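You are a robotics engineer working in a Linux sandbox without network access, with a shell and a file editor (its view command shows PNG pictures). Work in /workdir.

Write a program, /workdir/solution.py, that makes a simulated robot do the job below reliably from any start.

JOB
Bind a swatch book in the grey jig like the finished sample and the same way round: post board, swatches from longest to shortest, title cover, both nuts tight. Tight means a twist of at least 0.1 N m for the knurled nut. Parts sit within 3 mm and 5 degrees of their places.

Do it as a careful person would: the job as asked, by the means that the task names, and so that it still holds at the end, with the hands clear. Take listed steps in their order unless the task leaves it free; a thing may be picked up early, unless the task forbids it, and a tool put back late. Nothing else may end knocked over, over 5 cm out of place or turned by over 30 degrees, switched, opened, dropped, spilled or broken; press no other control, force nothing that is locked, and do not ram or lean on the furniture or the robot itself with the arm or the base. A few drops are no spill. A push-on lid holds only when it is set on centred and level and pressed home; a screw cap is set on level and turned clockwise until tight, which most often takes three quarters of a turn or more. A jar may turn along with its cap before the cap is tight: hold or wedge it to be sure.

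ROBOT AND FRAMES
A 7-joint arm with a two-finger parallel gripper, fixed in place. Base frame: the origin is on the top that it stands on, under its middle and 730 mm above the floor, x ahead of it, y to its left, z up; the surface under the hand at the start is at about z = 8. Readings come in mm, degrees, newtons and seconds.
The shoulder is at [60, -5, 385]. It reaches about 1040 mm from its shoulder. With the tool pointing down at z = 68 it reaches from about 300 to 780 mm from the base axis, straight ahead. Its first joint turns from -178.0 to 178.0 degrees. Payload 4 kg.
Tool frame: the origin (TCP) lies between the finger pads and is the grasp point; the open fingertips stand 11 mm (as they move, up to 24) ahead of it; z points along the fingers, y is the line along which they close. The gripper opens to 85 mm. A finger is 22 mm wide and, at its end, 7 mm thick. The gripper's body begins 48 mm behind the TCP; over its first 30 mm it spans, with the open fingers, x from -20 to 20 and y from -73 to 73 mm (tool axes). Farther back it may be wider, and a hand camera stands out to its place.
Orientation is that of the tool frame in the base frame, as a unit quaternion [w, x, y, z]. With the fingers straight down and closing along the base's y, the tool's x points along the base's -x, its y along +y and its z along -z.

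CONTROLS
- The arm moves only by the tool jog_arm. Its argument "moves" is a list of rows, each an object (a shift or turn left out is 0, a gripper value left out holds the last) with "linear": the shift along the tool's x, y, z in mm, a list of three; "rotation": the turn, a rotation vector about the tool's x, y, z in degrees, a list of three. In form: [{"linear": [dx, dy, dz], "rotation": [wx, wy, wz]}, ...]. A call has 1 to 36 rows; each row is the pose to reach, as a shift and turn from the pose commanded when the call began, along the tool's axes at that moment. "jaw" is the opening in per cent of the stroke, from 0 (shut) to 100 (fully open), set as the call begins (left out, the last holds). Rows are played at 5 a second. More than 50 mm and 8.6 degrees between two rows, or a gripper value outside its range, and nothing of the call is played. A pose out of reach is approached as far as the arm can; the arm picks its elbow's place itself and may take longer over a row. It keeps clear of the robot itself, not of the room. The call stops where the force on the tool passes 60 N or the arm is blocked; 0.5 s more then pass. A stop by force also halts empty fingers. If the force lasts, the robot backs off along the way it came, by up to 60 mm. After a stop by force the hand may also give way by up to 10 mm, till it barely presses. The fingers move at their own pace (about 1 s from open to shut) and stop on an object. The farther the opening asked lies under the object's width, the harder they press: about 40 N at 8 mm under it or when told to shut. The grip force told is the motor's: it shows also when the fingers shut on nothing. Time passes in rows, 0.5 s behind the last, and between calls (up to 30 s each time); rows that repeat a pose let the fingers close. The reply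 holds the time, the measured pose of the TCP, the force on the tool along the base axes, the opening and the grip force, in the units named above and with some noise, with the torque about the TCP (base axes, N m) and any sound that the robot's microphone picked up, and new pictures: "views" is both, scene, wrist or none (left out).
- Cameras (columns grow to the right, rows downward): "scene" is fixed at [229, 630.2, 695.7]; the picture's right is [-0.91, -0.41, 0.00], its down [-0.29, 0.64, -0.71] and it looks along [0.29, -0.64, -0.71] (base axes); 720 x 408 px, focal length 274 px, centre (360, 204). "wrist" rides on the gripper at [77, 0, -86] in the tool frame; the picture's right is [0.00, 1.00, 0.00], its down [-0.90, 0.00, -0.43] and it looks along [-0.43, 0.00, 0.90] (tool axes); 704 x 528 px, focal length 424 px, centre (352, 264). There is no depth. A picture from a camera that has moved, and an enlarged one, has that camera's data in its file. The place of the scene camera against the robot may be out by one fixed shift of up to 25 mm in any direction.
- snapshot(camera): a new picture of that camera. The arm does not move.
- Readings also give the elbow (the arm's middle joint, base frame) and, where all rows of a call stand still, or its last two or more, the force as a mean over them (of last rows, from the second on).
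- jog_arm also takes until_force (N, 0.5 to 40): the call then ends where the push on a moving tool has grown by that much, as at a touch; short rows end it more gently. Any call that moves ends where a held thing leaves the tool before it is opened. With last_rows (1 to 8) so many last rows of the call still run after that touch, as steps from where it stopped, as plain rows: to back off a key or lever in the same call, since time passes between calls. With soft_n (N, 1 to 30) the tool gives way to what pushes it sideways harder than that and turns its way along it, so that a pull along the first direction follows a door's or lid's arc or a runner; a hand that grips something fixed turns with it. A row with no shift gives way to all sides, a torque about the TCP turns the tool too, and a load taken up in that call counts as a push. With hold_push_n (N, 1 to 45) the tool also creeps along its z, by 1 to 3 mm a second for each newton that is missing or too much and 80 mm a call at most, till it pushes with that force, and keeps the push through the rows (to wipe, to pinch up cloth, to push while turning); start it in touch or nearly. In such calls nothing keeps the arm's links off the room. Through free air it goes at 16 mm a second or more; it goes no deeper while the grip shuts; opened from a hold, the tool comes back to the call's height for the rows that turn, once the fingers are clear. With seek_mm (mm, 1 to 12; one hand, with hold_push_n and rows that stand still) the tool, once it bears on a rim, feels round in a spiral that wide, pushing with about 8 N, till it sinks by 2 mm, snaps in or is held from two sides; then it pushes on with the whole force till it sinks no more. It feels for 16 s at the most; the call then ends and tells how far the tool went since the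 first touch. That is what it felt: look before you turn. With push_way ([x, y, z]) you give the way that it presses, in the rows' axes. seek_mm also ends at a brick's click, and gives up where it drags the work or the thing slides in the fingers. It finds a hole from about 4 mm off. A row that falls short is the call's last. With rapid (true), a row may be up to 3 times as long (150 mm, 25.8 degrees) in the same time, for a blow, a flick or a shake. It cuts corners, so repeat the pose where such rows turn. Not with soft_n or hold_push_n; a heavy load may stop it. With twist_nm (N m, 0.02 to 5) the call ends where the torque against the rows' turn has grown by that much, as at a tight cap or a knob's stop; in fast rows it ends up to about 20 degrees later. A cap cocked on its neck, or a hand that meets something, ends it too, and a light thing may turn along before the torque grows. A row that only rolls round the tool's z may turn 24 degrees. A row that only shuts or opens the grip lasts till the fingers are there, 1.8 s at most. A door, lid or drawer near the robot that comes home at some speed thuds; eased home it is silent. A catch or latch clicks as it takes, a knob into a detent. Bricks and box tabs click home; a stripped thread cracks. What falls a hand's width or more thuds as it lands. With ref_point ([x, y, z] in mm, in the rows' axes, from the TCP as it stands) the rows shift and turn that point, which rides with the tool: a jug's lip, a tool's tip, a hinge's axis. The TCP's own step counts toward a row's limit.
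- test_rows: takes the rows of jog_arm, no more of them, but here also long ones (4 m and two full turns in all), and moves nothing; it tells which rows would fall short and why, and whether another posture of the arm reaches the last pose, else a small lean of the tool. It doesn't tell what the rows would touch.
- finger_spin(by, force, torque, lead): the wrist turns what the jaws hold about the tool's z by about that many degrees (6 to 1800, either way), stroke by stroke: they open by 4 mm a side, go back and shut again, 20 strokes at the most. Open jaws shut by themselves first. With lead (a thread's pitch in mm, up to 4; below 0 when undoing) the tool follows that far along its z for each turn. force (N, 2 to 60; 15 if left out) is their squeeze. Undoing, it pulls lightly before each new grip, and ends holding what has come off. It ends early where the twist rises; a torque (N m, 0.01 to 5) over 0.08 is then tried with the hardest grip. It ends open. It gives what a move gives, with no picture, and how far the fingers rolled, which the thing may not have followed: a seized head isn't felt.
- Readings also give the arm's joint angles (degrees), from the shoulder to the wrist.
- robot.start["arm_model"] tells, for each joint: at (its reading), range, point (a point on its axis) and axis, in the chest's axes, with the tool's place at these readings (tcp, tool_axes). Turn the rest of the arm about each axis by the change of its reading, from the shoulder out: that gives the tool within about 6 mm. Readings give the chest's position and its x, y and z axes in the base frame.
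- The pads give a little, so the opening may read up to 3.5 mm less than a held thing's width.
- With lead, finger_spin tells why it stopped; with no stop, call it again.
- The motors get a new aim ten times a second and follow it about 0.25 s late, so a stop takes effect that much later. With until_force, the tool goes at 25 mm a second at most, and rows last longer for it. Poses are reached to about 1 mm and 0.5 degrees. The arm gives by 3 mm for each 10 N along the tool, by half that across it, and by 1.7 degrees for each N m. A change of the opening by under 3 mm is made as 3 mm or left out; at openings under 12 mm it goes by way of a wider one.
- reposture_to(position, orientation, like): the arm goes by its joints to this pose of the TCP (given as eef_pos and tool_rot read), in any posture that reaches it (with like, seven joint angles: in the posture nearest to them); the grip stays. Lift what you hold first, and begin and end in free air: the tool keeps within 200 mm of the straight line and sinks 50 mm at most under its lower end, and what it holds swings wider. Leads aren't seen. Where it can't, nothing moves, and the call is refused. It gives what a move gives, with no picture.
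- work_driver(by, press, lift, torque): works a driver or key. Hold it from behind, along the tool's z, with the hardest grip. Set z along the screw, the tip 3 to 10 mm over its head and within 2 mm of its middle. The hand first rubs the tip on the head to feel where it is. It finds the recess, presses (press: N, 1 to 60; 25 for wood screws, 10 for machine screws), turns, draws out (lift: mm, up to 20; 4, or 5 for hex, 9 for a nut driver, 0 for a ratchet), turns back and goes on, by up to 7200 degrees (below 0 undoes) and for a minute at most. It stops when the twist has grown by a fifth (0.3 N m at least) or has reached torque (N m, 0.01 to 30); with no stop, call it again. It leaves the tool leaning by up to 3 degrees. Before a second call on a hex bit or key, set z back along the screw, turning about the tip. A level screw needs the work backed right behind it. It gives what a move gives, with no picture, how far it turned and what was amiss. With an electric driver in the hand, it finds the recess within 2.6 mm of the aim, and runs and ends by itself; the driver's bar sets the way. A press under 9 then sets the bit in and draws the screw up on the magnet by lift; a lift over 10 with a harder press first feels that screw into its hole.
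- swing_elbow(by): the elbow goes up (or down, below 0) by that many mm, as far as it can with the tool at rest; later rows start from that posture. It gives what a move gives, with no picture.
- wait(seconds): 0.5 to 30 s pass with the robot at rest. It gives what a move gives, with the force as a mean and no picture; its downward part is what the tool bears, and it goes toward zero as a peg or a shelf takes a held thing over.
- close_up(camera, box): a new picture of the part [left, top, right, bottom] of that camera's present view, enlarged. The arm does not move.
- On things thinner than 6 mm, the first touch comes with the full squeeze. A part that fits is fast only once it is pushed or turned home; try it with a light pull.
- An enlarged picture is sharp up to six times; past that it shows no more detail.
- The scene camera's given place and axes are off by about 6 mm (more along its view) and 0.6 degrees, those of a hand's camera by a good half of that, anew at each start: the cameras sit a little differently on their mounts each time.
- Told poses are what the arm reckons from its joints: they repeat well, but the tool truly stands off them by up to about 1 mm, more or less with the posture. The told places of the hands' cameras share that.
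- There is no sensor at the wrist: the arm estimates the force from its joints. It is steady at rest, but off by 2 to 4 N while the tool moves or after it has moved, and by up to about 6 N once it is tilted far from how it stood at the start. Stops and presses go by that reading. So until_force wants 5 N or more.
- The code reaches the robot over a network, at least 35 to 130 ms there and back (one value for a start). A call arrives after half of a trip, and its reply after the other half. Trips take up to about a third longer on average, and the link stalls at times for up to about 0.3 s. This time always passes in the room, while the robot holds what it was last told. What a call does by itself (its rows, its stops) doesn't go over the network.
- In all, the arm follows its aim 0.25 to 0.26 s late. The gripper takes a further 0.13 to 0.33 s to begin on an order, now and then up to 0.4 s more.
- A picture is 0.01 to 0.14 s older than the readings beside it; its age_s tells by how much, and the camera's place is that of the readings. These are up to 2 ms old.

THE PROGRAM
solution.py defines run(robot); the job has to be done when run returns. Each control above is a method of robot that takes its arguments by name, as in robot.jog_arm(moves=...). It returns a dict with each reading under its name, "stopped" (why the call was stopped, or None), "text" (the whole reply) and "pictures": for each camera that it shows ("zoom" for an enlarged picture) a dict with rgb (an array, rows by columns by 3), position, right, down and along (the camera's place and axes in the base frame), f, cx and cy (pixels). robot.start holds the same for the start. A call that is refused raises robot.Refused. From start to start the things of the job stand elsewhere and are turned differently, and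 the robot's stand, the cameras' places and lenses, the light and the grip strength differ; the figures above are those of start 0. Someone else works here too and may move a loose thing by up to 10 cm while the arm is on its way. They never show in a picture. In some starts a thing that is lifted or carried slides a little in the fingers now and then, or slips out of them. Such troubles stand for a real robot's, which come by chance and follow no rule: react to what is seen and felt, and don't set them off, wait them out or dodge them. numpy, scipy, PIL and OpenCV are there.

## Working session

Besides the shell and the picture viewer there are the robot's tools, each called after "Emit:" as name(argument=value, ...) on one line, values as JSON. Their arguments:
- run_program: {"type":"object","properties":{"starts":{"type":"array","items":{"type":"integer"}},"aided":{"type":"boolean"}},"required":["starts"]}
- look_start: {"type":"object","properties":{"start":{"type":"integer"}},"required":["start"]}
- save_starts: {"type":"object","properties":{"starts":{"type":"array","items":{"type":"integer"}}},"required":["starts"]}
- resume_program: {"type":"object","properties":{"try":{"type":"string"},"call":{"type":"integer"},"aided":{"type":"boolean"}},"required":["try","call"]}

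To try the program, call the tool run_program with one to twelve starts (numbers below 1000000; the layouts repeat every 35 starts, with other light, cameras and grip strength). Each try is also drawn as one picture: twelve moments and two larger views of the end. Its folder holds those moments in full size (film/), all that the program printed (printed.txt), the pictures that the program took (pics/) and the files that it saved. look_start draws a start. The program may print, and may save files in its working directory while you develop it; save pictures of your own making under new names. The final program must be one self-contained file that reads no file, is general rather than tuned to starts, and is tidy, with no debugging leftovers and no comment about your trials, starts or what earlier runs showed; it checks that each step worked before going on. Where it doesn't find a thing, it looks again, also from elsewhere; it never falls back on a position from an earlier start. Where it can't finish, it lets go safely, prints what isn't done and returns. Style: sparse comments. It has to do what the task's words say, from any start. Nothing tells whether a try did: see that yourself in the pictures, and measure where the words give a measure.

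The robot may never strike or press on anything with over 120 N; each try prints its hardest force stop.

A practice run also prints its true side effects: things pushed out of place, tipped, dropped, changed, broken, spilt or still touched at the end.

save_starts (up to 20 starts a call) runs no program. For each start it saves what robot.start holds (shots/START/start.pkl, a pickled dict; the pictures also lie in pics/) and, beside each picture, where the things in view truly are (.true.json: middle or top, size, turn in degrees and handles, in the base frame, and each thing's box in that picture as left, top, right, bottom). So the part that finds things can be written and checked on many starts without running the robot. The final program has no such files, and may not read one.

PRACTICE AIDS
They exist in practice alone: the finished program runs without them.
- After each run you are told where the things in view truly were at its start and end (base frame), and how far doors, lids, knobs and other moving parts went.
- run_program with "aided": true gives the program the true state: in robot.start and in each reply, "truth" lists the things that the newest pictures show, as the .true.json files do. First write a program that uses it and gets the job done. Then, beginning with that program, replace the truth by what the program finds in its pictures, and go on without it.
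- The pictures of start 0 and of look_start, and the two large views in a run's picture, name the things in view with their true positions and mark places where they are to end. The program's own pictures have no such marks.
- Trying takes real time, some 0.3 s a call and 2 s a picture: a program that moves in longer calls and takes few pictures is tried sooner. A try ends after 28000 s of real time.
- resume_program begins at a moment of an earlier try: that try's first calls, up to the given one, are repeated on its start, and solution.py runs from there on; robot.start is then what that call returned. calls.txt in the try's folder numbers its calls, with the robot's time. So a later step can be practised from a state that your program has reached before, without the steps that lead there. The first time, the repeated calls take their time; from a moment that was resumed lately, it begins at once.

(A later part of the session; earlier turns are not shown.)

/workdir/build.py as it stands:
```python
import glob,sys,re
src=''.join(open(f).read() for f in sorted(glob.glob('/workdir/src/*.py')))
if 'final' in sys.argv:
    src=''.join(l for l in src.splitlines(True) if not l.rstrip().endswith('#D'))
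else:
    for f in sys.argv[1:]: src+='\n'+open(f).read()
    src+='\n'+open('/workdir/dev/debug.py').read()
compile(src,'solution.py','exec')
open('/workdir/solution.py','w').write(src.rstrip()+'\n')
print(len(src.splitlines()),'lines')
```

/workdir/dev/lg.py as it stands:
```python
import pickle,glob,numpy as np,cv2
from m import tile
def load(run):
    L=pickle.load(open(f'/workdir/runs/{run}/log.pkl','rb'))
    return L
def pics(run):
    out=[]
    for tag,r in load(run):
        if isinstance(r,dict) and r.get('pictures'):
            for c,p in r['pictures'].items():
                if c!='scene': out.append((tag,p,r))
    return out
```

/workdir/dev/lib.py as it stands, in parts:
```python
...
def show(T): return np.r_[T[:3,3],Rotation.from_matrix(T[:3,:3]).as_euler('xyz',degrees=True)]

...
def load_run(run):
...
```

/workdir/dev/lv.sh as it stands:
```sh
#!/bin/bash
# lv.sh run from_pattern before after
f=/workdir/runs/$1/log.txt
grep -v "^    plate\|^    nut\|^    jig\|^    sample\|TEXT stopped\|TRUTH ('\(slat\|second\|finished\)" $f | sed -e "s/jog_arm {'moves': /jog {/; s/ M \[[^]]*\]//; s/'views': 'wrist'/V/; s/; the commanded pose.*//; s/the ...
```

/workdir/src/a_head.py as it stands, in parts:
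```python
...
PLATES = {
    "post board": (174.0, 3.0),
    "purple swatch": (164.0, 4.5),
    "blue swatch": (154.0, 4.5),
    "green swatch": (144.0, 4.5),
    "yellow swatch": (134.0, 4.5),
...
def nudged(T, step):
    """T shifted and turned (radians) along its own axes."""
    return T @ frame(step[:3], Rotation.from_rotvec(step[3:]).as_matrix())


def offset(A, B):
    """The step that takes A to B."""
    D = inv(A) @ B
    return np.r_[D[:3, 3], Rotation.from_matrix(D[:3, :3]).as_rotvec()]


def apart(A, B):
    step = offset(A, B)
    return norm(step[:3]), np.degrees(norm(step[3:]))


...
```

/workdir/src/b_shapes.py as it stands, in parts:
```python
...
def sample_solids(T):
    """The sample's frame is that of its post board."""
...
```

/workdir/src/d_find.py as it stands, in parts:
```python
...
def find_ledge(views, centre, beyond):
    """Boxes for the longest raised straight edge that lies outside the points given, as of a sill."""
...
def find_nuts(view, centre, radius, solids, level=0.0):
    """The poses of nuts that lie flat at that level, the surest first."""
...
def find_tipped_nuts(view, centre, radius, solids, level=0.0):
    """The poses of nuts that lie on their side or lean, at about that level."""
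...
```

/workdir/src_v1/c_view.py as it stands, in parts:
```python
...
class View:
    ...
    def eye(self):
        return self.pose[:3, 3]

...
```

View /workdir/start0/pics/000_scene.png

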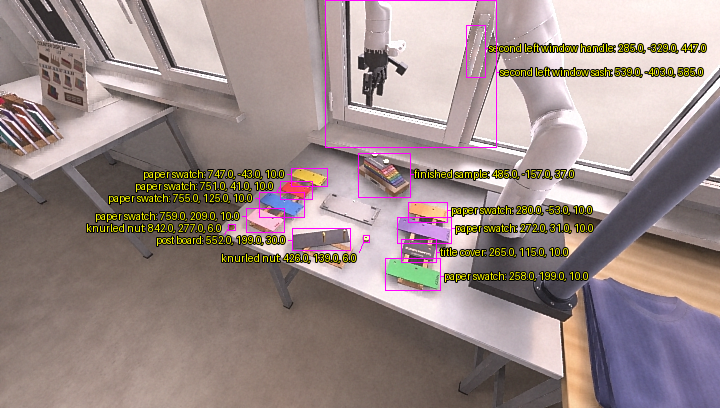

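```bash
cd /workdir && cat > dev/t_v2.py <<'E'
from lib import *
def say(*a): print('##',*a)
for run in ['014_start1','014_start10']:
    P,view,jig,sample,log=load_run(run)
    ns=sorted(P)[:6]
    views=[view(n) for n in ns]
    t=time.time()
    L=find_ledge(views,jig[:3,3],np.array([sample[:3,3],jig[:3,3]]))
    print(run,[(show(T),lo,hi) for T,lo,hi in L],time.time()-t)
    for v in views[:3]:
        t=time.time(); print([show(T) for T in find_nuts(v,jig[:3,3],520,sample_solids(sample))],time.time()-t)
        t=time.time(); print('tipped',[show(T) for T in find_tipped_nuts(v,jig[:3,3],400,sample_solids(sample))],time.time()-t)
E
cd dev && python3 t_v2.py; cd .. && python3 build.py
```

```text
014_start1 [(array([ 877.04, -141.9 ,    0.  ,    0.  ,    0.  ,  -90.09]), (-1, -2000.0, np.float64(20.0)), (500, 2000.0, np.float64(62.0))), (array([ 877.04, -141.9 ,    0.  ,    0.  ,    0.  ,  -90.09]), (90, -2000.0, 0), (500, 2000.0, 900))] 0.189178466796875
[array([ 650.23, -107.81,    5.42,    0.  ,   -0.  ,   -0.  ])] 0.3363194465637207
tipped [array([ 650.06, -107.24,    7.55,    0.37,    6.54,  179.88])] 0.6959609985351562
[array([ 650.58, -107.98,    5.48,   -0.  ,   -0.  ,    0.  ]), array([280.1 , 358.35,   5.42,  -0.  ,  -0.  ,  -0.  ])] 0.2643413543701172
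tipped [array([280.57, 358.12,   6.01,   1.05,   4.74, 179.73]), array([ 650.61, -109.34,    8.19,  -24.88,   23.84,   47.77])] 0.6934218406677246
[array([ 650.39, -107.92,    5.57,   -0.  ,    0.  ,   -0.  ])] 0.13863897323608398
tipped [] 0.7063145637512207
014_start10 [(array([ 825.59, -140.05,    0.  ,    0.  ,    0.  ,  -90.  ]), (-1, -2000.0, np.float64(22.0)), (500, 2000.0, np.float64(64.0))), (array([ 825.59, -140.05,    0.  ,    0.  ,    0.  ,  -90.  ]), (90, -2000.0, 0), (500, 2000.0, 900))] 0.17715692520141602
[array([494.55, 204.52,   5.45,   0.  ,  -0.  ,  -0.  ]), array([434.51,  85.46,   5.44,   0.  ,   0.  ,   0.  ])] 0.30215883255004883
tipped [array([434.37,  85.67,   8.9 ,  -0.73,  10.67, -44.83]), array([ 494.92,  204.03,    8.7 ,   -1.99,   10.18, -134.5 ])] 0.6415712833404541
[array([494.62, 204.21,   5.45,   0.  ,   0.  ,   0.  ]), array([434.5 ,  85.21,   5.45,  -0.  ,   0.  ,   0.  ])] 0.2807776927947998
tipped [array([494.55, 204.49,   8.6 ,  -2.27,   8.15, -89.43]), array([434.63,  84.95,   8.55,   4.  ,   8.84,  89.03])] 0.6510579586029053
[array([494.66, 204.42,   5.43,  -0.  ,   0.  ,  -0.  ])] 0.1313033103942871
tipped [array([495.08, 204.16,   6.47,  -0.4 ,   3.19,  45.11])] 0.752307653427124
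1841 lines
```

Emit:
run_program(starts=[1,4,10,16], aided=true)

```text
start 1: the program ran to its end; ended at 801 s after 245 calls; force stops 0; side effects: none; picture: runs/015_start1/film.png
truly, at the start (base frame, mm): post board middle [526.0, 297.0, 31.0], turned -20.0 degrees; paper swatch middle [315.0, 115.0, 10.0], turned -171.0 degrees; paper swatch middle [769.0, 232.0, 10.0], turned 168.0 degrees; paper swatch middle [287.0, 280.0, 10.0], turned -171.0 degrees; paper swatch middle [734.0, 68.0, 10.0], turned 168.0 degrees; paper swatch middle [329.0, 32.0, 10.0], turned -171.0 degrees; paper swatch middle [786.0, 314.0, 10.0], turned 168.0 degrees; paper swatch middle [751.0, 150.0, 10.0], turned 168.0 degrees; title cover middle [301.0, 198.0, 10.0], turned -171.0 degrees; knurled nut middle [650.0, -107.0, 6.0], turned 72.0 degrees; knurled nut middle [279.0, 359.0, 6.0], turned -96.0 degrees; finished sample middle [517.0, -36.0, 37.0], turned 171.0 degrees; slat rest middle [308.0, 156.0, 4.0], turned -171.0 degrees; slat rest middle [572.0, 331.0, 4.0], turned 173.0 degrees; second left window handle middle [285.0, -229.0, 447.0], turned to 0.0 degrees (shut 0.0, open 90.0); slat rest middle [760.0, 191.0, 4.0], turned 168.0 degrees
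truly, at the end (base frame, mm): post board middle [530.0, 140.0, 31.0], turned 180.0 degrees; paper swatch middle [535.0, 140.0, 13.0], turned 180.0 degrees; paper swatch middle [540.0, 140.0, 18.0], turned 179.0 degrees; paper swatch middle [546.0, 140.0, 22.0], turned 179.0 degrees; paper swatch middle [551.0, 140.0, 27.0], turned 179.0 degrees; paper swatch middle [555.0, 139.0, 31.0], turned 180.0 degrees; paper swatch middle [560.0, 140.0, 36.0], turned 179.0 degrees; paper swatch middle [566.0, 140.0, 40.0], turned 179.0 degrees; title cover middle [570.0, 140.0, 44.0], turned 180.0 degrees; knurled nut middle [601.0, 125.0, 51.0], turned 136.0 degrees; knurled nut middle [539.0, 125.0, 51.0], turned -164.0 degrees; finished sample middle [517.0, -36.0, 37.0], turned 171.0 degrees; slat rest middle [572.0, 331.0, 4.0], turned 173.0 degrees; slat rest middle [760.0, 191.0, 4.0], turned 168.0 degrees; slat rest middle [308.0, 156.0, 4.0], turned -171.0 degrees
truly, parts that move: second left window handle turns from 0 (shut) to 90 (open) degrees: 0 at the start, 0 to 0 on the way, 0 at the end; second left window sash turns from 0 (shut) to 80 (open) degrees: 0 at the start, 0 to 0 on the way, 0 at the end
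The swatch book is bound and both nuts are tight.

start 4: the program ran to its end; ended at 798 s after 243 calls; force stops 0; side effects: none; picture: runs/015_start4/film.png
truly, at the start (base frame, mm): post board middle [512.0, 288.0, 31.0], turned 165.0 degrees; paper swatch middle [331.0, 107.0, 10.0], turned -178.0 degrees; paper swatch middle [728.0, 171.0, 10.0], turned 180.0 degrees; paper swatch middle [326.0, 275.0, 10.0], turned -178.0 degrees; paper swatch middle [728.0, 3.0, 10.0], turned 180.0 degrees; paper swatch middle [333.0, 23.0, 10.0], turned -178.0 degrees; paper swatch middle [729.0, 255.0, 10.0], turned 180.0 degrees; paper swatch middle [728.0, 87.0, 10.0], turned 180.0 degrees; title cover middle [328.0, 191.0, 10.0], turned -178.0 degrees; knurled nut middle [835.0, 192.0, 6.0], turned 52.0 degrees; knurled nut middle [510.0, 80.0, 6.0], turned 122.0 degrees; slat rest middle [512.0, 288.0, 4.0], turned 165.0 degrees; slat rest middle [329.0, 149.0, 4.0], turned -178.0 degrees
truly, at the end (base frame, mm): post board middle [530.0, 140.0, 31.0], turned 180.0 degrees; paper swatch middle [534.0, 140.0, 13.0], turned 180.0 degrees; paper swatch middle [540.0, 140.0, 18.0], turned 180.0 degrees; paper swatch middle [545.0, 140.0, 22.0], turned 180.0 degrees; paper swatch middle [550.0, 140.0, 27.0], turned 180.0 degrees; paper swatch middle [555.0, 140.0, 31.0], turned 180.0 degrees; paper swatch middle [560.0, 140.0, 36.0], turned 179.0 degrees; paper swatch middle [565.0, 140.0, 40.0], turned -180.0 degrees; title cover middle [570.0, 140.0, 44.0], turned -180.0 degrees; knurled nut middle [539.0, 125.0, 51.0], turned 33.0 degrees; knurled nut middle [601.0, 125.0, 51.0], turned 35.0 degrees; finished sample middle [522.0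, -43.0, 37.0], turned -175.0 degrees; slat rest middle [512.0, 288.0, 4.0], turned 165.0 degrees; slat rest middle [728.0, 129.0, 4.0], turned 180.0 degrees; slat rest middle [329.0, 149.0, 4.0], turned -178.0 degrees
truly, parts that move: second left window sash turns from 0 (shut) to 80 (open) degrees: 0 at the start, 0 to 0 on the way, 0 at the end
The swatch book is bound and both nuts are tight.

start 10: the program ran to its end; ended at 785 s after 243 calls; force stops 0; side effects: none; picture: runs/015_start10/film.png
truly, at the start (base frame, mm): post board middle [520.0, 281.0, 31.0], turned -172.0 degrees; paper swatch middle [271.0, 141.0, 10.0], turned 159.0 degrees; paper swatch middle [736.0, 194.0, 10.0], turned -177.0 degrees; paper swatch middle [331.0, 298.0, 10.0], turned 159.0 degrees; paper swatch middle [745.0, 26.0, 10.0], turned -177.0 degrees; paper swatch middle [241.0, 63.0, 10.0], turned 159.0 degrees; paper swatch middle [732.0, 278.0, 10.0], turned -177.0 degrees; paper swatch middle [741.0, 110.0, 10.0], turned -177.0 degrees; title cover middle [301.0, 220.0, 10.0], turned 159.0 degrees; knurled nut middle [495.0, 204.0, 6.0], turned 2.0 degrees; knurled nut middle [435.0, 85.0, 6.0], turned 93.0 degrees; slat rest middle [508.0, 294.0, 4.0], turned -161.0 degrees; slat rest middle [286.0, 180.0, 4.0], turned 159.0 degrees; slat rest middle [739.0, 152.0, 4.0], turned -177.0 degrees; finished sample middle [526.0, -40.0, 37.0], turned -175.0 degrees
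truly, at the end (base frame, mm): post board middle [530.0, 140.0, 31.0], turned 180.0 degrees; paper swatch middle [534.0, 140.0, 13.0], turned 180.0 degrees; paper swatch middle [540.0, 140.0, 18.0], turned 180.0 degrees; paper swatch middle [544.0, 140.0, 22.0], turned 180.0 degrees; paper swatch middle [549.0, 140.0, 27.0], turned 180.0 degrees; paper swatch middle [554.0, 140.0, 31.0], turned 180.0 degrees; paper swatch middle [560.0, 140.0, 36.0], turned 179.0 degrees; paper swatch middle [565.0, 140.0, 40.0], turned 180.0 degrees; title cover middle [569.0, 140.0, 44.0], turned -180.0 degrees; knurled nut middle [601.0, 125.0, 51.0], turned -73.0 degrees; knurled nut middle [539.0, 125.0, 51.0], turned 41.0 degrees; finished sample middle [526.0, -40.0, 37.0], turned -175.0 degrees; slat rest middle [508.0, 294.0, 4.0], turned -161.0 degrees; slat rest middle [739.0, 152.0, 4.0], turned -177.0 degrees; slat rest middle [286.0, 180.0, 4.0], turned 159.0 degrees
truly, parts that move: second left window sash turns from 0 (shut) to 80 (open) degrees: 0 at the start, 0 to 0 on the way, 0 at the end
The swatch book is bound and both nuts are tight.

start 16: the program ran to its end; ended at 807 s after 245 calls; force stops 0; side effects: none; picture: runs/015_start16/film.png
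truly, at the start (base frame, mm): post board middle [463.0, 252.0, 29.0], turned 13.0 degrees; paper swatch middle [207.0, 152.0, 10.0], turned 165.0 degrees; paper swatch middle [702.0, 177.0, 10.0], turned -178.0 degrees; paper swatch middle [250.0, 315.0, 10.0], turned 165.0 degrees; paper swatch middle [709.0, 9.0, 10.0], turned -178.0 degrees; paper swatch middle [185.0, 71.0, 10.0], turned 165.0 degrees; paper swatch middle [699.0, 261.0, 10.0], turned -178.0 degrees; paper swatch middle [706.0, 93.0, 10.0], turned -178.0 degrees; title cover middle [229.0, 233.0, 10.0], turned 165.0 degrees; knurled nut middle [750.0, 347.0, 6.0], turned -5.0 degrees; knurled nut middle [602.0, 307.0, 6.0], turned 172.0 degrees; finished sample middle [456.0, 13.0, 37.0], turned 153.0 degrees; slat rest middle [436.0, 297.0, 4.0], turned -168.0 degrees; slat rest middle [218.0, 193.0, 4.0], turned 165.0 degrees; slat rest middle [704.0, 135.0, 4.0], turned -178.0 degrees
truly, at the end (base frame, mm): post board middle [480.0, 140.0, 31.0], turned 180.0 degrees; paper swatch middle [485.0, 140.0, 13.0], turned 180.0 degrees; paper swatch middle [491.0, 140.0, 18.0], turned 180.0 degrees; paper swatch middle [496.0, 140.0, 22.0], turned 179.0 degrees; paper swatch middle [501.0, 140.0, 27.0], turned 180.0 degrees; paper swatch middle [506.0, 140.0, 31.0], turned 180.0 degrees; paper swatch middle [510.0, 140.0, 36.0], turned -180.0 degrees; paper swatch middle [516.0, 140.0, 40.0], turned 180.0 degrees; title cover middle [521.0, 140.0, 44.0], turned 180.0 degrees; knurled nut middle [551.0, 125.0, 51.0], turned -47.0 degrees; knurled nut middle [489.0, 125.0, 51.0], turned 134.0 degrees; finished sample middle [456.0, 13.0, 37.0], turned 153.0 degrees; slat rest middle [436.0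, 297.0, 4.0], turned -168.0 degrees; slat rest middle [704.0, 135.0, 4.0], turned -178.0 degrees; slat rest middle [217.0, 194.0, 4.0], turned 165.0 degrees
truly, parts that move: second left window sash turns from 0 (shut) to 80 (open) degrees: 0 at the start, 0 to 0 on the way, 0 at the end
The swatch book is bound and both nuts are tight.
```

```bash
cd /workdir; for d in runs/015_*; do echo $d; grep "TROUBLE\|drag\|real\|ledge" $d/log.txt; done; dev/lv.sh 015_start10 "hover nut" 2 70 1
```

```text
runs/015_start1
## ledge [(array([ 875.82, -141.92,    0.  ,    0.  ,    0.  ,  -90.07]), np.float64(20.0))]
## real 1154
runs/015_start10
## ledge [(array([ 825.12, -140.14,    0.  ,    0.  ,    0.  ,  -90.02]), np.float64(22.0))]
## real 1177
runs/015_start16
## ledge [(array([ 825.92, -141.23,    0.  ,    0.  ,    0.  ,  -89.96]), np.float64(20.0))]
## real 1279
runs/015_start4
## ledge [(array([ 833.37, -141.3 ,    0.  ,    0.  ,    0.  ,  -90.1 ]), np.float64(22.0))]
## real 1197
## nut take [494.57 204.42  26.33 180.     0.    65.84] 0.4
175 jog {13, 'jaw': 77.5, V} t 323.3 [495.1, 204.8, 136.0] F [-1.4, -1.5, 0.7] w 66.5 0.0 q [3, 49, -35, 98, 38, 45, 9] 
## hover nut [495.28 204.45   5.5   -0.     0.     0.  ] 0.93
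## nut take [ 495.28  204.45   26.38 -180.      0.     65.8 ] 0.4
176 jog {3, 'jaw': 42.3} t 325.6 [495.2, 204.3, 86.3] F [-2.0, 0.3, 0.3] w 36.5 0.0 q [6, 54, -31, 99, 41, 39, 6] 
177 jog {4, V} t 326.9 [495.3, 204.2, 54.5] F [-1.9, -0.5, 0.7] w 36.5 0.0 q [7, 57, -28, 99, 43, 35, 5] 
## close nut [495.18 204.48   5.76  -0.19  -0.05   0.  ] 0.91
178 jog {3, 'jaw': 35.2} t 328.1 [495.0, 204.7, 44.5] F [-1.5, -0.4, -0.1] w 30.5 0.2 q [8, 58, -27, 99, 44, 34, 4] 
179 jog {8, 'until_force': 6.0} t 330.3 [495.0, 204.7, 26.6] F [-1.5, -1.7, 0.1] w 30.5 0.1 q [9, 60, -26, 99, 45, 32, 3] 
180 jog {5, 'jaw': 16.3} t 332.4 [495.1, 204.6, 26.7] F [-1.6, -1.8, 0.1] w 19.5 16.9 q [9, 60, -26, 99, 45, 32, 3] 
181 jog {7} t 334.4 [495.6, 204.0, 110.6] F [-1.4, -0.9, 0.0] w 19.5 16.9 q [5, 51, -32, 99, 39, 42, 8] 
## yaw [601.22 125.25  56.9    0.     0.    14.97] 0.0
182 jog {11, V} t 337.2 [600.9, 125.4, 110.5] F [-1.3, -0.6, 0.2] w 19.5 17.0 q [1, 55, -22, 83, 25, 47, -17] 
      TRUTH ('knurled nut', (20.0, 19.0, 11.0)) ([601.0, 126.0, 89.0], -49.0, 0, [84.0, 95.0])
## held nut [ -0.04  -0.18  20.79 179.88  -0.24  -0.2 ] 0.85
## posts [-0.86 -0.68  0.    0.    0.    0.16] 0.73 [ 0.05 -0.39 -0.   -0.    0.    0.06] 0.86 23
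183 jog {5, V} t 338.9 [601.4, 124.9, 85.2] F [-1.0, -1.1, 0.9] w 19.5 16.6 q [1, 57, -21, 83, 26, 44, -17] 
      TRUTH ('knurled nut', (20.0, 19.0, 11.0)) ([601.0, 125.0, 64.0], -49.0, 0, [59.0, 70.0])
      TRUTH ('knurled nut', (20.0, 19.0, 11.0)) ([435.0, 85.0, 6.0], 93.0, 0, [0.0, 11.0])
## held nut [ -0.16  -0.21  20.66 179.88  -0.26  -0.2 ] 0.89
184 jog {2} t 339.9 [601.3, 125.0, 82.2] F [-1.5, 0.0, 1.0] w 19.5 16.9 q [1, 57, -21, 83, 26, 44, -17] 
185 jog {8, 'until_force': 6.0} t 342.0 [600.2, 124.3, 78.1] F [-1.5, -1.9, 0.6] w 19.2 15.5 q [2, 58, -21, 83, 26, 44, -17] stopped in row 8: force
186 jog {4, V} t 343.4 [600.2, 124.3, 78.1] F [-1.1, -1.9, 0.5] w 19.2 15.9 q [2, 58, -21, 83, 26, 44, -17] 
      TRUTH ('post board', (174.0, 54.0, 46.0)) ([530.0, 140.0, 31.0], -180.0, 0, [8.0, 54.0])
      TRUTH ('paper swatch', (154.0, 54.0, 4.0)) ([540.0, 139.0, 18.0], 180.0, 0, [15.0, 20.0])
      TRUTH ('paper swatch', (134.0, 54.0, 4.0)) ([550.0, 139.0, 26.0], 180.0, 0, [24.0, 29.0])
      TRUTH ('paper swatch', (114.0, 54.0, 4.0)) ([560.0, 140.0, 35.0], 180.0, 0, [33.0, 38.0])
      TRUTH ('paper swatch', (104.0, 54.0, 4.0)) ([565.0, 140.0, 40.0], -180.0, 0, [38.0, 42.0])
      TRUTH ('title cover', (94.0, 54.0, 3.0)) ([570.0, 140.0, 44.0], -179.0, 0, [42.0, 45.0])
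      TRUTH ('knurled nut', (20.0, 19.0, 11.0)) ([601.0, 125.0, 57.0], -59.0, 0, [51.0, 62.0])
## held nut [ -1.51  -0.18  20.78 179.88  -0.69  -0.2 ] 0.91
## nut at [ 0.47 -0.12  0.23  0.    0.34  0.11]
187 jog {5, 'jaw': 39.9} t 345.4 [601.3, 124.7, 77.9] F [-2.0, -1.4, 0.6] w 33.5 0.0 q [2, 58, -21, 83, 26, 44, -17] 
188 jog {2} t 346.4 [601.4, 124.2, 93.0] F [-0.7, -0.8, 0.1] w 33.5 0.2 q [1, 56, -21, 83, 25, 45, -17] 
189 jog {1} t 347.1 [601.0, 124.4, 100.0] F [0.2, -0.8, -0.3] w 33.5 0.1 q [1, 56, -21, 83, 25, 46, -17] 
190 jog {3, 'jaw': 39.9} t 348.3 [602.0, 124.7, 99.5] F [-3.0, -1.0, -0.3] w 33.5 0.1 q [1, 56, -21, 82, 24, 47, -17] 
191 jog {1} t 349.1 [601.6, 124.8, 91.8] F [-1.6, -1.0, 0.3] w 33.5 0.0 q [2, 57, -21, 82, 25, 46, -18] 
192 jog {8, 'until_force': 6.0} t 351.2 [601.8, 124.7, 77.7] F [-1.8, -1.1, 0.2] w 33.5 0.1 q [2, 58, -20, 82, 25, 45, -18] 
193 finger_spin {'by': 1800, 'force': 15, 'torque': 0.2, 'lead': 1.0} t 414.4 [601.8, 124.5, 75.8] F [-1.1, -1.8, 0.1] w 29.2 0.1 q [35, 61, 41, 84, -47, 52, -166] 
      TEXT fingers rolled: 920.0 | strokes: 6
194 finger_spin {'by': 1800, 'force': 15, 'torque': 0.2, 'lead': 1.0} t 486.0 [600.9, 125.5, 73.5] F [-1.8, 0.0, -0.5] w 29.2 0.1 q [37, 63, 44, 84, -49, 53, -166] 
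      TEXT fingers rolled: 900.0 | strokes: 6
195 finger_spin {'by': 1800, 'force': 15, 'torque': 0.2, 'lead': 1.0} t 527.6 [601.4, 125.6, 72.4] F [-1.3, -1.5, 1.6] w 29.2 0.0 q [33, 60, 35, 84, -41, 49, -129] the twist at the wrist ros
      TEXT fingers rolled: 343.0 | strokes: 4 | stopped: the twist at the wrist rose to the torque asked for
196 jog {4, 'jaw': 39.9} t 529.4 [601.4, 125.6, 72.4] F [-1.3, -1.6, 1.6] w 34.5 0.0 q [33, 60, 35, 84, -41, 49, -129] 
197 jog {2} t 530.3 [601.3, 125.4, 87.9] F [-2.1, -1.0, 0.3] w 34.5 0.1 q [33, 59, 36, 84, -40, 50, -130] 
198 jog {1} t 531.0 [600.8, 125.0, 104.9] F [-1.0, 0.6, -1.4] w 34.5 0.0 q [34, 57, 37, 84, -39, 52, -130] 
199 jog {25, 'jaw': 70.4, V} t 536.6 [556.6, 125.1, 113.0] F [-1.0, -0.4, -1.2] w 60.5 0.1 q [14, 48, 0, 93, 0, 39, -14] 
      TRUTH ('post board', (174.0, 54.0, 46.0)) ([530.0, 140.0, 31.0], 180.0, 0, [8.0, 54.0])
      TRUTH ('paper swatch', (164.0, 54.0, 4.0)) ([534.0, 140.0, 13.0], 180.0, 0, [11.0, 16.0])
      TRUTH ('paper swatch', (154.0, 54.0, 4.0)) ([540.0, 140.0, 18.0], 180.0, 0, [15.0, 20.0])
      TRUTH ('paper swatch', (144.0, 54.0, 4.0)) ([544.0, 140.0, 22.0], 180.0, 0, [20.0, 24.0])
      TRUTH ('paper swatch', (134.0, 54.0, 4.0)) ([549.0, 140.0, 27.0], 180.0, 0, [24.0, 29.0])
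      TRUTH ('paper swatch', (124.0, 54.0, 4.0)) ([554.0, 140.0, 31.0], 180.0, 0, [29.0, 33.0])
      TRUTH ('paper swatch', (114.0, 54.0, 4.0)) ([560.0, 140.0, 36.0], 179.0, 0, [33.0, 38.0])
      TRUTH ('paper swatch', (104.0, 54.0, 4.0)) ([565.0, 140.0, 40.0], 180.0, 0, [38.0, 42.0])
      TRUTH ('title cover', (94.0, 54.0, 3.0)) ([569.0, 140.0, 44.0], -180.0, 0, [42.0, 45.0])
      TRUTH ('knurled nut', (20.0, 19.0, 11.0)) ([601.0, 125.0, 51.0], -70.0, 0, [45.0, 56.0])
      TRUTH ('knurled nut', (20.0, 19.0, 11.0)) ([435.0, 85.0, 6.0], 93.0, 0, [0.0, 11.0])
200 jog {5, 'jaw': 70.4, V} t 538.2 [601.1, 125.1, 113.3] F [-1.2, -0.5, -1.1] w 60.5 0.0 q [12, 52, 0, 83, 0, 45, -13] 
## screwed [-0.27 -0.31  0.19 -0.05  0.1  -0.  ] 0.9
201 jog {1} t 539.1 [600.9, 125.0, 135.7] F [-1.0, -0.9, -0.8] w 60.5 0.1 q [12, 50, 0, 82, 0, 48, -13] 
## nut take [434.55  85.37  26.33 180.     0.    63.63] 0.5
202 jog {13, 'jaw': 77.5, V} t 542.4 [434.5, 85.2, 136.4] F [-1.5, -1.2, 0.8] w 66.5 0.0 q [1, 37, -16, 118, 21, 28, 31] 
## hover nut [435.27  85.52   5.5    0.    -0.     0.  ] 0.93
## nut take [435.27  85.52  26.38 180.     0.    63.63] 0.5
203 jog {3, 'jaw': 42.3} t 544.4 [435.1, 84.9, 85.7] F [0.5, -1.2, 1.2] w 36.5 0.0 q [5, 44, -11, 119, 24, 20, 28] 
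204 jog {4, V} t 545.7 [435.0, 85.7, 54.6] F [-0.9, -0.9, 0.6] w 36.5 0.0 q [7, 48, -8, 119, 25, 15, 27] 
## close nut [435.19  85.55   5.67   0.09   0.13   0.  ] 0.92
205 jog {3, 'jaw': 35.2} t 547.2 [435.1, 85.4, 44.4] F [-1.9, -1.0, 0.9] w 30.5 0.0 q [7, 49, -7, 119, 25, 13, 27] 
206 jog {8, 'until_force': 6.0} t 549.3 [435.1, 85.1, 25.9] F [-1.9, -0.2, -0.7] w 30.5 0.0 q [8, 52, -6, 118, 26, 11, 26] 
207 jog {5, 'jaw': 16.3} t 551.5 [435.1, 85.2, 26.9] F [-1.7, -0.6, -0.4] w 19.5 16.8 q [8, 52, -6, 118, 26, 11, 26] 
208 jog {7} t 553.4 [434.7, 85.7, 110.4] F [-1.4, -0.6, -1.4] w 19.5 16.7 q [3, 40, -14, 118, 22, 24, 29] 
```

```bash
cd /workdir && grep -h -B2 -A1 "left the\|slipped\|no longer\|lost" runs/01[2-4]_*/log.txt runs/007*/log.txt | grep -v "^    plate\|^    nut\|TRUTH" | sed -e "s/ M \[[^]]*\]//; s/jog_arm {'moves': /jog {/" | cut -c1-260 | head -60; grep -h "TEXT" runs/01[2-5]_*/log.txt | sed 's/[0-9.]\+/N/g' | sort | uniq -c | sort -rn | head -20 | cut -c1-300
```

```text
89 jog {5, 'jaw': 56.9} t 197.7 [744.7, -42.7, 27.9] F [-0.6, 0.3, -0.2] w 54.0 23.3 q [-10, 74, -16, 50, 20, 54, -9] 
90 jog {6} t 199.4 [744.3, -41.6, 103.6] F [-0.5, -1.0, 1.8] w 54.0 0.1 q [-10, 67, -17, 50, 18, 60, -8] 
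91 jog {14, 'views': 'wrist'} t 200.1 [738.6, -38.8, 103.9] F [0.9, 0.6, 1.9] w 48.9 0.1 q [-10, 66, -17, 53, 18, 59, -9] stopped in row 1: the held thing left the tool; the commanded pose is now the measured one
      TEXT stopped in row 1: the held thing left the tool; the commanded pose is now the measured one
## TROUBLE ('yellow swatch',) the arm stopped: stopped in row 1: the held thing left the tool; the commanded pose is now the measured one
92 jog {4, 'jaw': 71.5} t 201.9 [738.6, -39.0, 103.7] F [-0.9, -1.8, -0.3] w 60.8 0.1 q [-10, 66, -17, 53, 18, 59, -9] 
--
196 jog {7, 'until_force': 6.0} t 371.6 [744.8, 344.3, 27.7] F [-1.6, -0.7, 1.4] w 30.1 0.1 q [23, 77, -12, 44, 16, 44, -7] 
197 jog {5, 'jaw': 16.3} t 374.0 [744.8, 344.4, 27.8] F [-1.6, -0.7, 1.5] w 18.9 31.7 q [23, 77, -12, 44, 16, 44, -7] 
198 jog {7} t 376.1 [745.1, 344.3, 111.5] F [-0.3, -0.3, 1.9] w 13.6 0.2 q [22, 70, -13, 44, 15, 51, -6] stopped in row 7: the held thing left the tool; the commanded pose is now the measured one
      TEXT stopped in row 7: the held thing left the tool; the commanded pose is now the measured one
## TROUBLE (0,) the arm stopped: stopped in row 7: the held thing left the tool; the commanded pose is now the measured one
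199 jog {4, 'jaw': 30.0} t 377.7 [745.1, 344.3, 111.5] F [-0.4, -0.3, 1.9] w 25.7 0.2 q [22, 70, -13, 44, 15, 51, -6] 
--
## TROUBLE (0,) the arm fell short
193 jog {14} t 351.0 [547.7, 168.0, 110.6] F [-1.4, -0.8, -0.2] w 12.5 0.1 q [5, 52, -23, 91, 26, 43, -18] stopped in row 4: the held thing left the tool; the commanded pose is now the measured one
      TEXT stopped in row 4: the held thing left the tool; the commanded pose is now the measured one
194 jog {4, 'jaw': 28.8} t 352.7 [547.9, 168.0, 110.7] F [-1.2, -0.4, -0.1] w 24.8 0.0 q [5, 52, -23, 91, 26, 43, -18] 
--
221 jog {7, 'until_force': 6.0} t 588.5 [436.9, 75.1, 26.5] F [-0.5, 1.2, 1.4] w 29.6 0.1 q [8, 52, -5, 118, 20, 11, 22] 
222 jog {5, 'jaw': 16.3} t 590.6 [436.8, 75.5, 26.5] F [-1.1, 1.0, 1.9] w 19.9 25.0 q [8, 52, -5, 118, 20, 11, 22] 
223 jog {7} t 592.0 [436.8, 75.5, 74.5] F [-0.6, 0.1, -0.9] w 13.2 0.0 q [5, 45, -8, 119, 19, 18, 23] stopped in row 5: the held thing left the tool; the commanded pose is now the measured one
      TEXT stopped in row 5: the held thing left the tool; the commanded pose is now the measured one
## TROUBLE (1,) the arm stopped: stopped in row 5: the held thing left the tool; the commanded pose is now the measured one
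224 jog {4, 'jaw': 29.6} t 593.8 [436.9, 75.2, 74.6] F [-0.5, 0.2, -1.2] w 25.2 0.0 q [5, 45, -8, 118, 19, 18, 23] 
--
162 jog {5, 'jaw': 56.9} t 300.0 [328.8, 190.5, 26.7] F [-1.0, -1.0, 1.5] w 54.0 19.0 q [35, 51, 0, 128, 13, 1, -47] 
163 jog {6} t 301.8 [328.1, 190.2, 103.2] F [-1.6, -2.9, -0.6] w 54.0 18.6 q [31, 38, -5, 129, 12, 14, -45] 
164 jog {12, 'views': 'wrist'} t 303.7 [487.3, 186.0, 102.8] F [-0.8, -0.4, -0.6] w 47.3 0.1 q [17, 46, -10, 102, 14, 33, -36] stopped in row 7: the held thing left the tool; the commanded pose is now the measured one
      TEXT stopped in row 7: the held thing left the tool; the commanded pose is now the measured one
## TROUBLE ('title cover',) the arm stopped: stopped in row 7: the held thing left the tool; the commanded pose is now the measured one
165 jog {4, 'jaw': 69.6} t 305.7 [487.2, 186.1, 102.9] F [-0.9, -0.9, 0.1] w 59.3 0.1 q [17, 46, -10, 102, 14, 33, -36] 
--
68 jog {5, 'jaw': 56.9} t 151.8 [287.1, 329.0, 26.4] F [-0.1, -1.2, -0.1] w 54.0 20.0 q [55, 52, 0, 116, 2, 12, -67] 
69 jog {6} t 153.6 [286.5, 328.6, 102.7] F [0.2, -0.6, -0.8] w 54.0 19.3 q [55, 41, 0, 116, 1, 23, -66] 
70 jog {14, 'views': 'wrist'} t 156.9 [515.3, 184.7, 102.9] F [-0.6, -0.6, 0.1] w 49.5 0.0 q [16, 48, -9, 97, 11, 36, -31] stopped in row 14: the held thing left the tool; the commanded pose is now the measured one
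      TEXT stopped in row 14: the held thing left the tool; the commanded pose is now the measured one
## TROUBLE ('green swatch',) the arm stopped: stopped in row 14: the held thing left the tool; the commanded pose is now the measured one
71 jog {4, 'jaw': 72.2} t 158.3 [515.3, 184.7, 102.9] F [-0.4, -0.7, 0.2] w 61.2 0.1 q [16, 48, -9, 97, 11, 36, -31] 
--
136 jog {1} t 262.9 [753.3, 187.6, 28.5] F [-0.6, -0.1, -0.5] w 66.5 0.1 q [14, 75, -8, 46, 12, 52, -22] 
137 jog {5, 'jaw': 56.9} t 265.0 [753.2, 187.5, 28.0] F [-0.4, -0.8, 0.2] w 54.0 19.2 q [14, 75, -8, 46, 12, 52, -22] 
138 jog {6} t 266.8 [752.4, 187.4, 98.4] F [0.4, -1.3, -0.1] w 48.8 0.0 q [13, 69, -10, 46, 14, 58, -22] stopped in row 6: the held thing left the tool; the commanded pose is now the measured one
      TEXT stopped in row 6: the held thing left the tool; the commanded pose is now the measured one
## TROUBLE ('pink swatch',) the arm stopped: stopped in row 6: the held thing left the tool; the commanded pose is now the measured one
139 jog {4, 'jaw': 71.4} t 268.6 [752.6, 187.4, 98.6] F [0.5, -1.4, -0.4] w 60.8 0.1 q [13, 69, -10, 46, 14, 58, -22] 
     74       TEXT stopped in row N: the force on the tool changed by as much as was asked; the commanded pose now lies on the row's line, as far along as the tool got
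     67       TEXT fingers rolled: N | strokes: N
     32       TEXT fingers rolled: N | strokes: N | stopped: the twist at the wrist rose to the torque asked for
      7       TEXT stopped in row N: the held thing left the tool; the commanded pose is now the measured one
      2       TEXT fingers rolled: N | strokes: N | stopped: it turns too hard, or the strokes slip, at about N N mgrep: runs/007*/log.txt: No such file or directory
```

```bash
cd /workdir && cat > dev/faults.py <<'E'
# practice only: opens the fingers on the way, to exercise the recoveries
FAULT = dict(plate=0.5, nut=0.8, per_part=1, per_nut=2, far=420)
class Faulty:
    def __init__(s, robot):
        s._r = robot; s.start = robot.start; s.Refused = robot.Refused; s.last = robot.start; s.jaw = 100; s.left = None; s.was = False
        s.rng = np.random.default_rng(int(robot.start['pictures']['wrist']['rgb'].astype(np.int64).sum()) + FAULT.get('seed', 0)); s.done = {}; s.job = None
    def __getattr__(s, name):
        f = getattr(s._r, name)
        def call(**kw):
            s.last = f(**kw); return s.last
        return call
    def jog_arm(s, **kw):
        job = JOBS[-1] if JOBS else None
        holding = job is not None and job.way_back is not None and s.last['gripper_force'] > 4 and s.last['width'] > 3
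        if holding and not s.was:
            nut = len(job.bound) == len(PLATES); key = (len(job.bound), len(job.screwed))
            s.left = None
            if s.done.get(key, 0) < FAULT['per_nut' if nut else 'per_part'] and s.rng.random() < FAULT['nut' if nut else 'plate']:
                s.left = s.rng.uniform(25, FAULT['far']); s.key = key
        s.was = holding
        s.jaw = kw.get('jaw', s.jaw)
        if holding and s.left is not None and 'until_force' not in kw:
            Ts = [np.eye(4)] + [nudged(np.eye(4), np.r_[m['linear'], np.radians(m['rotation'])]) for m in kw['moves']]
            for k in range(1, len(Ts)):
                s.left -= apart(Ts[k - 1], Ts[k])[0]
                if s.left < 0:
                    s.left = None; s.done[s.key] = s.done.get(s.key, 0) + 1
                    rows = lambda A, Bs: [{'linear': offset(A, B)[:3].tolist(), 'rotation': np.degrees(offset(A, B)[3:]).tolist()} for B in Bs]
                    j = max(0, k - 2)
                    if j: s._r.jog_arm(moves=rows(Ts[0], Ts[1:j + 1]))
                    s._r.jog_arm(moves=rows(Ts[j], Ts[j + 1:k + 2]), jaw=min(100, (s.last['width'] + 6) / 0.852))
                    r = dict(s._r.jog_arm(moves=rows(Ts[0], [Ts[0]] * 3), jaw=s.jaw))
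                    r['stopped'] = 'INJECTED the held thing left the tool'; s.last = r
                    return r
        s.last = s._r.jog_arm(**kw); return s.last
JOBS = []
_Job = Job
class Job(_Job):
    def __init__(s, robot):
        super().__init__(Faulty(robot)); JOBS.append(s)
E
python3 build.py dev/faults.py
```

```text
1882 lines
```

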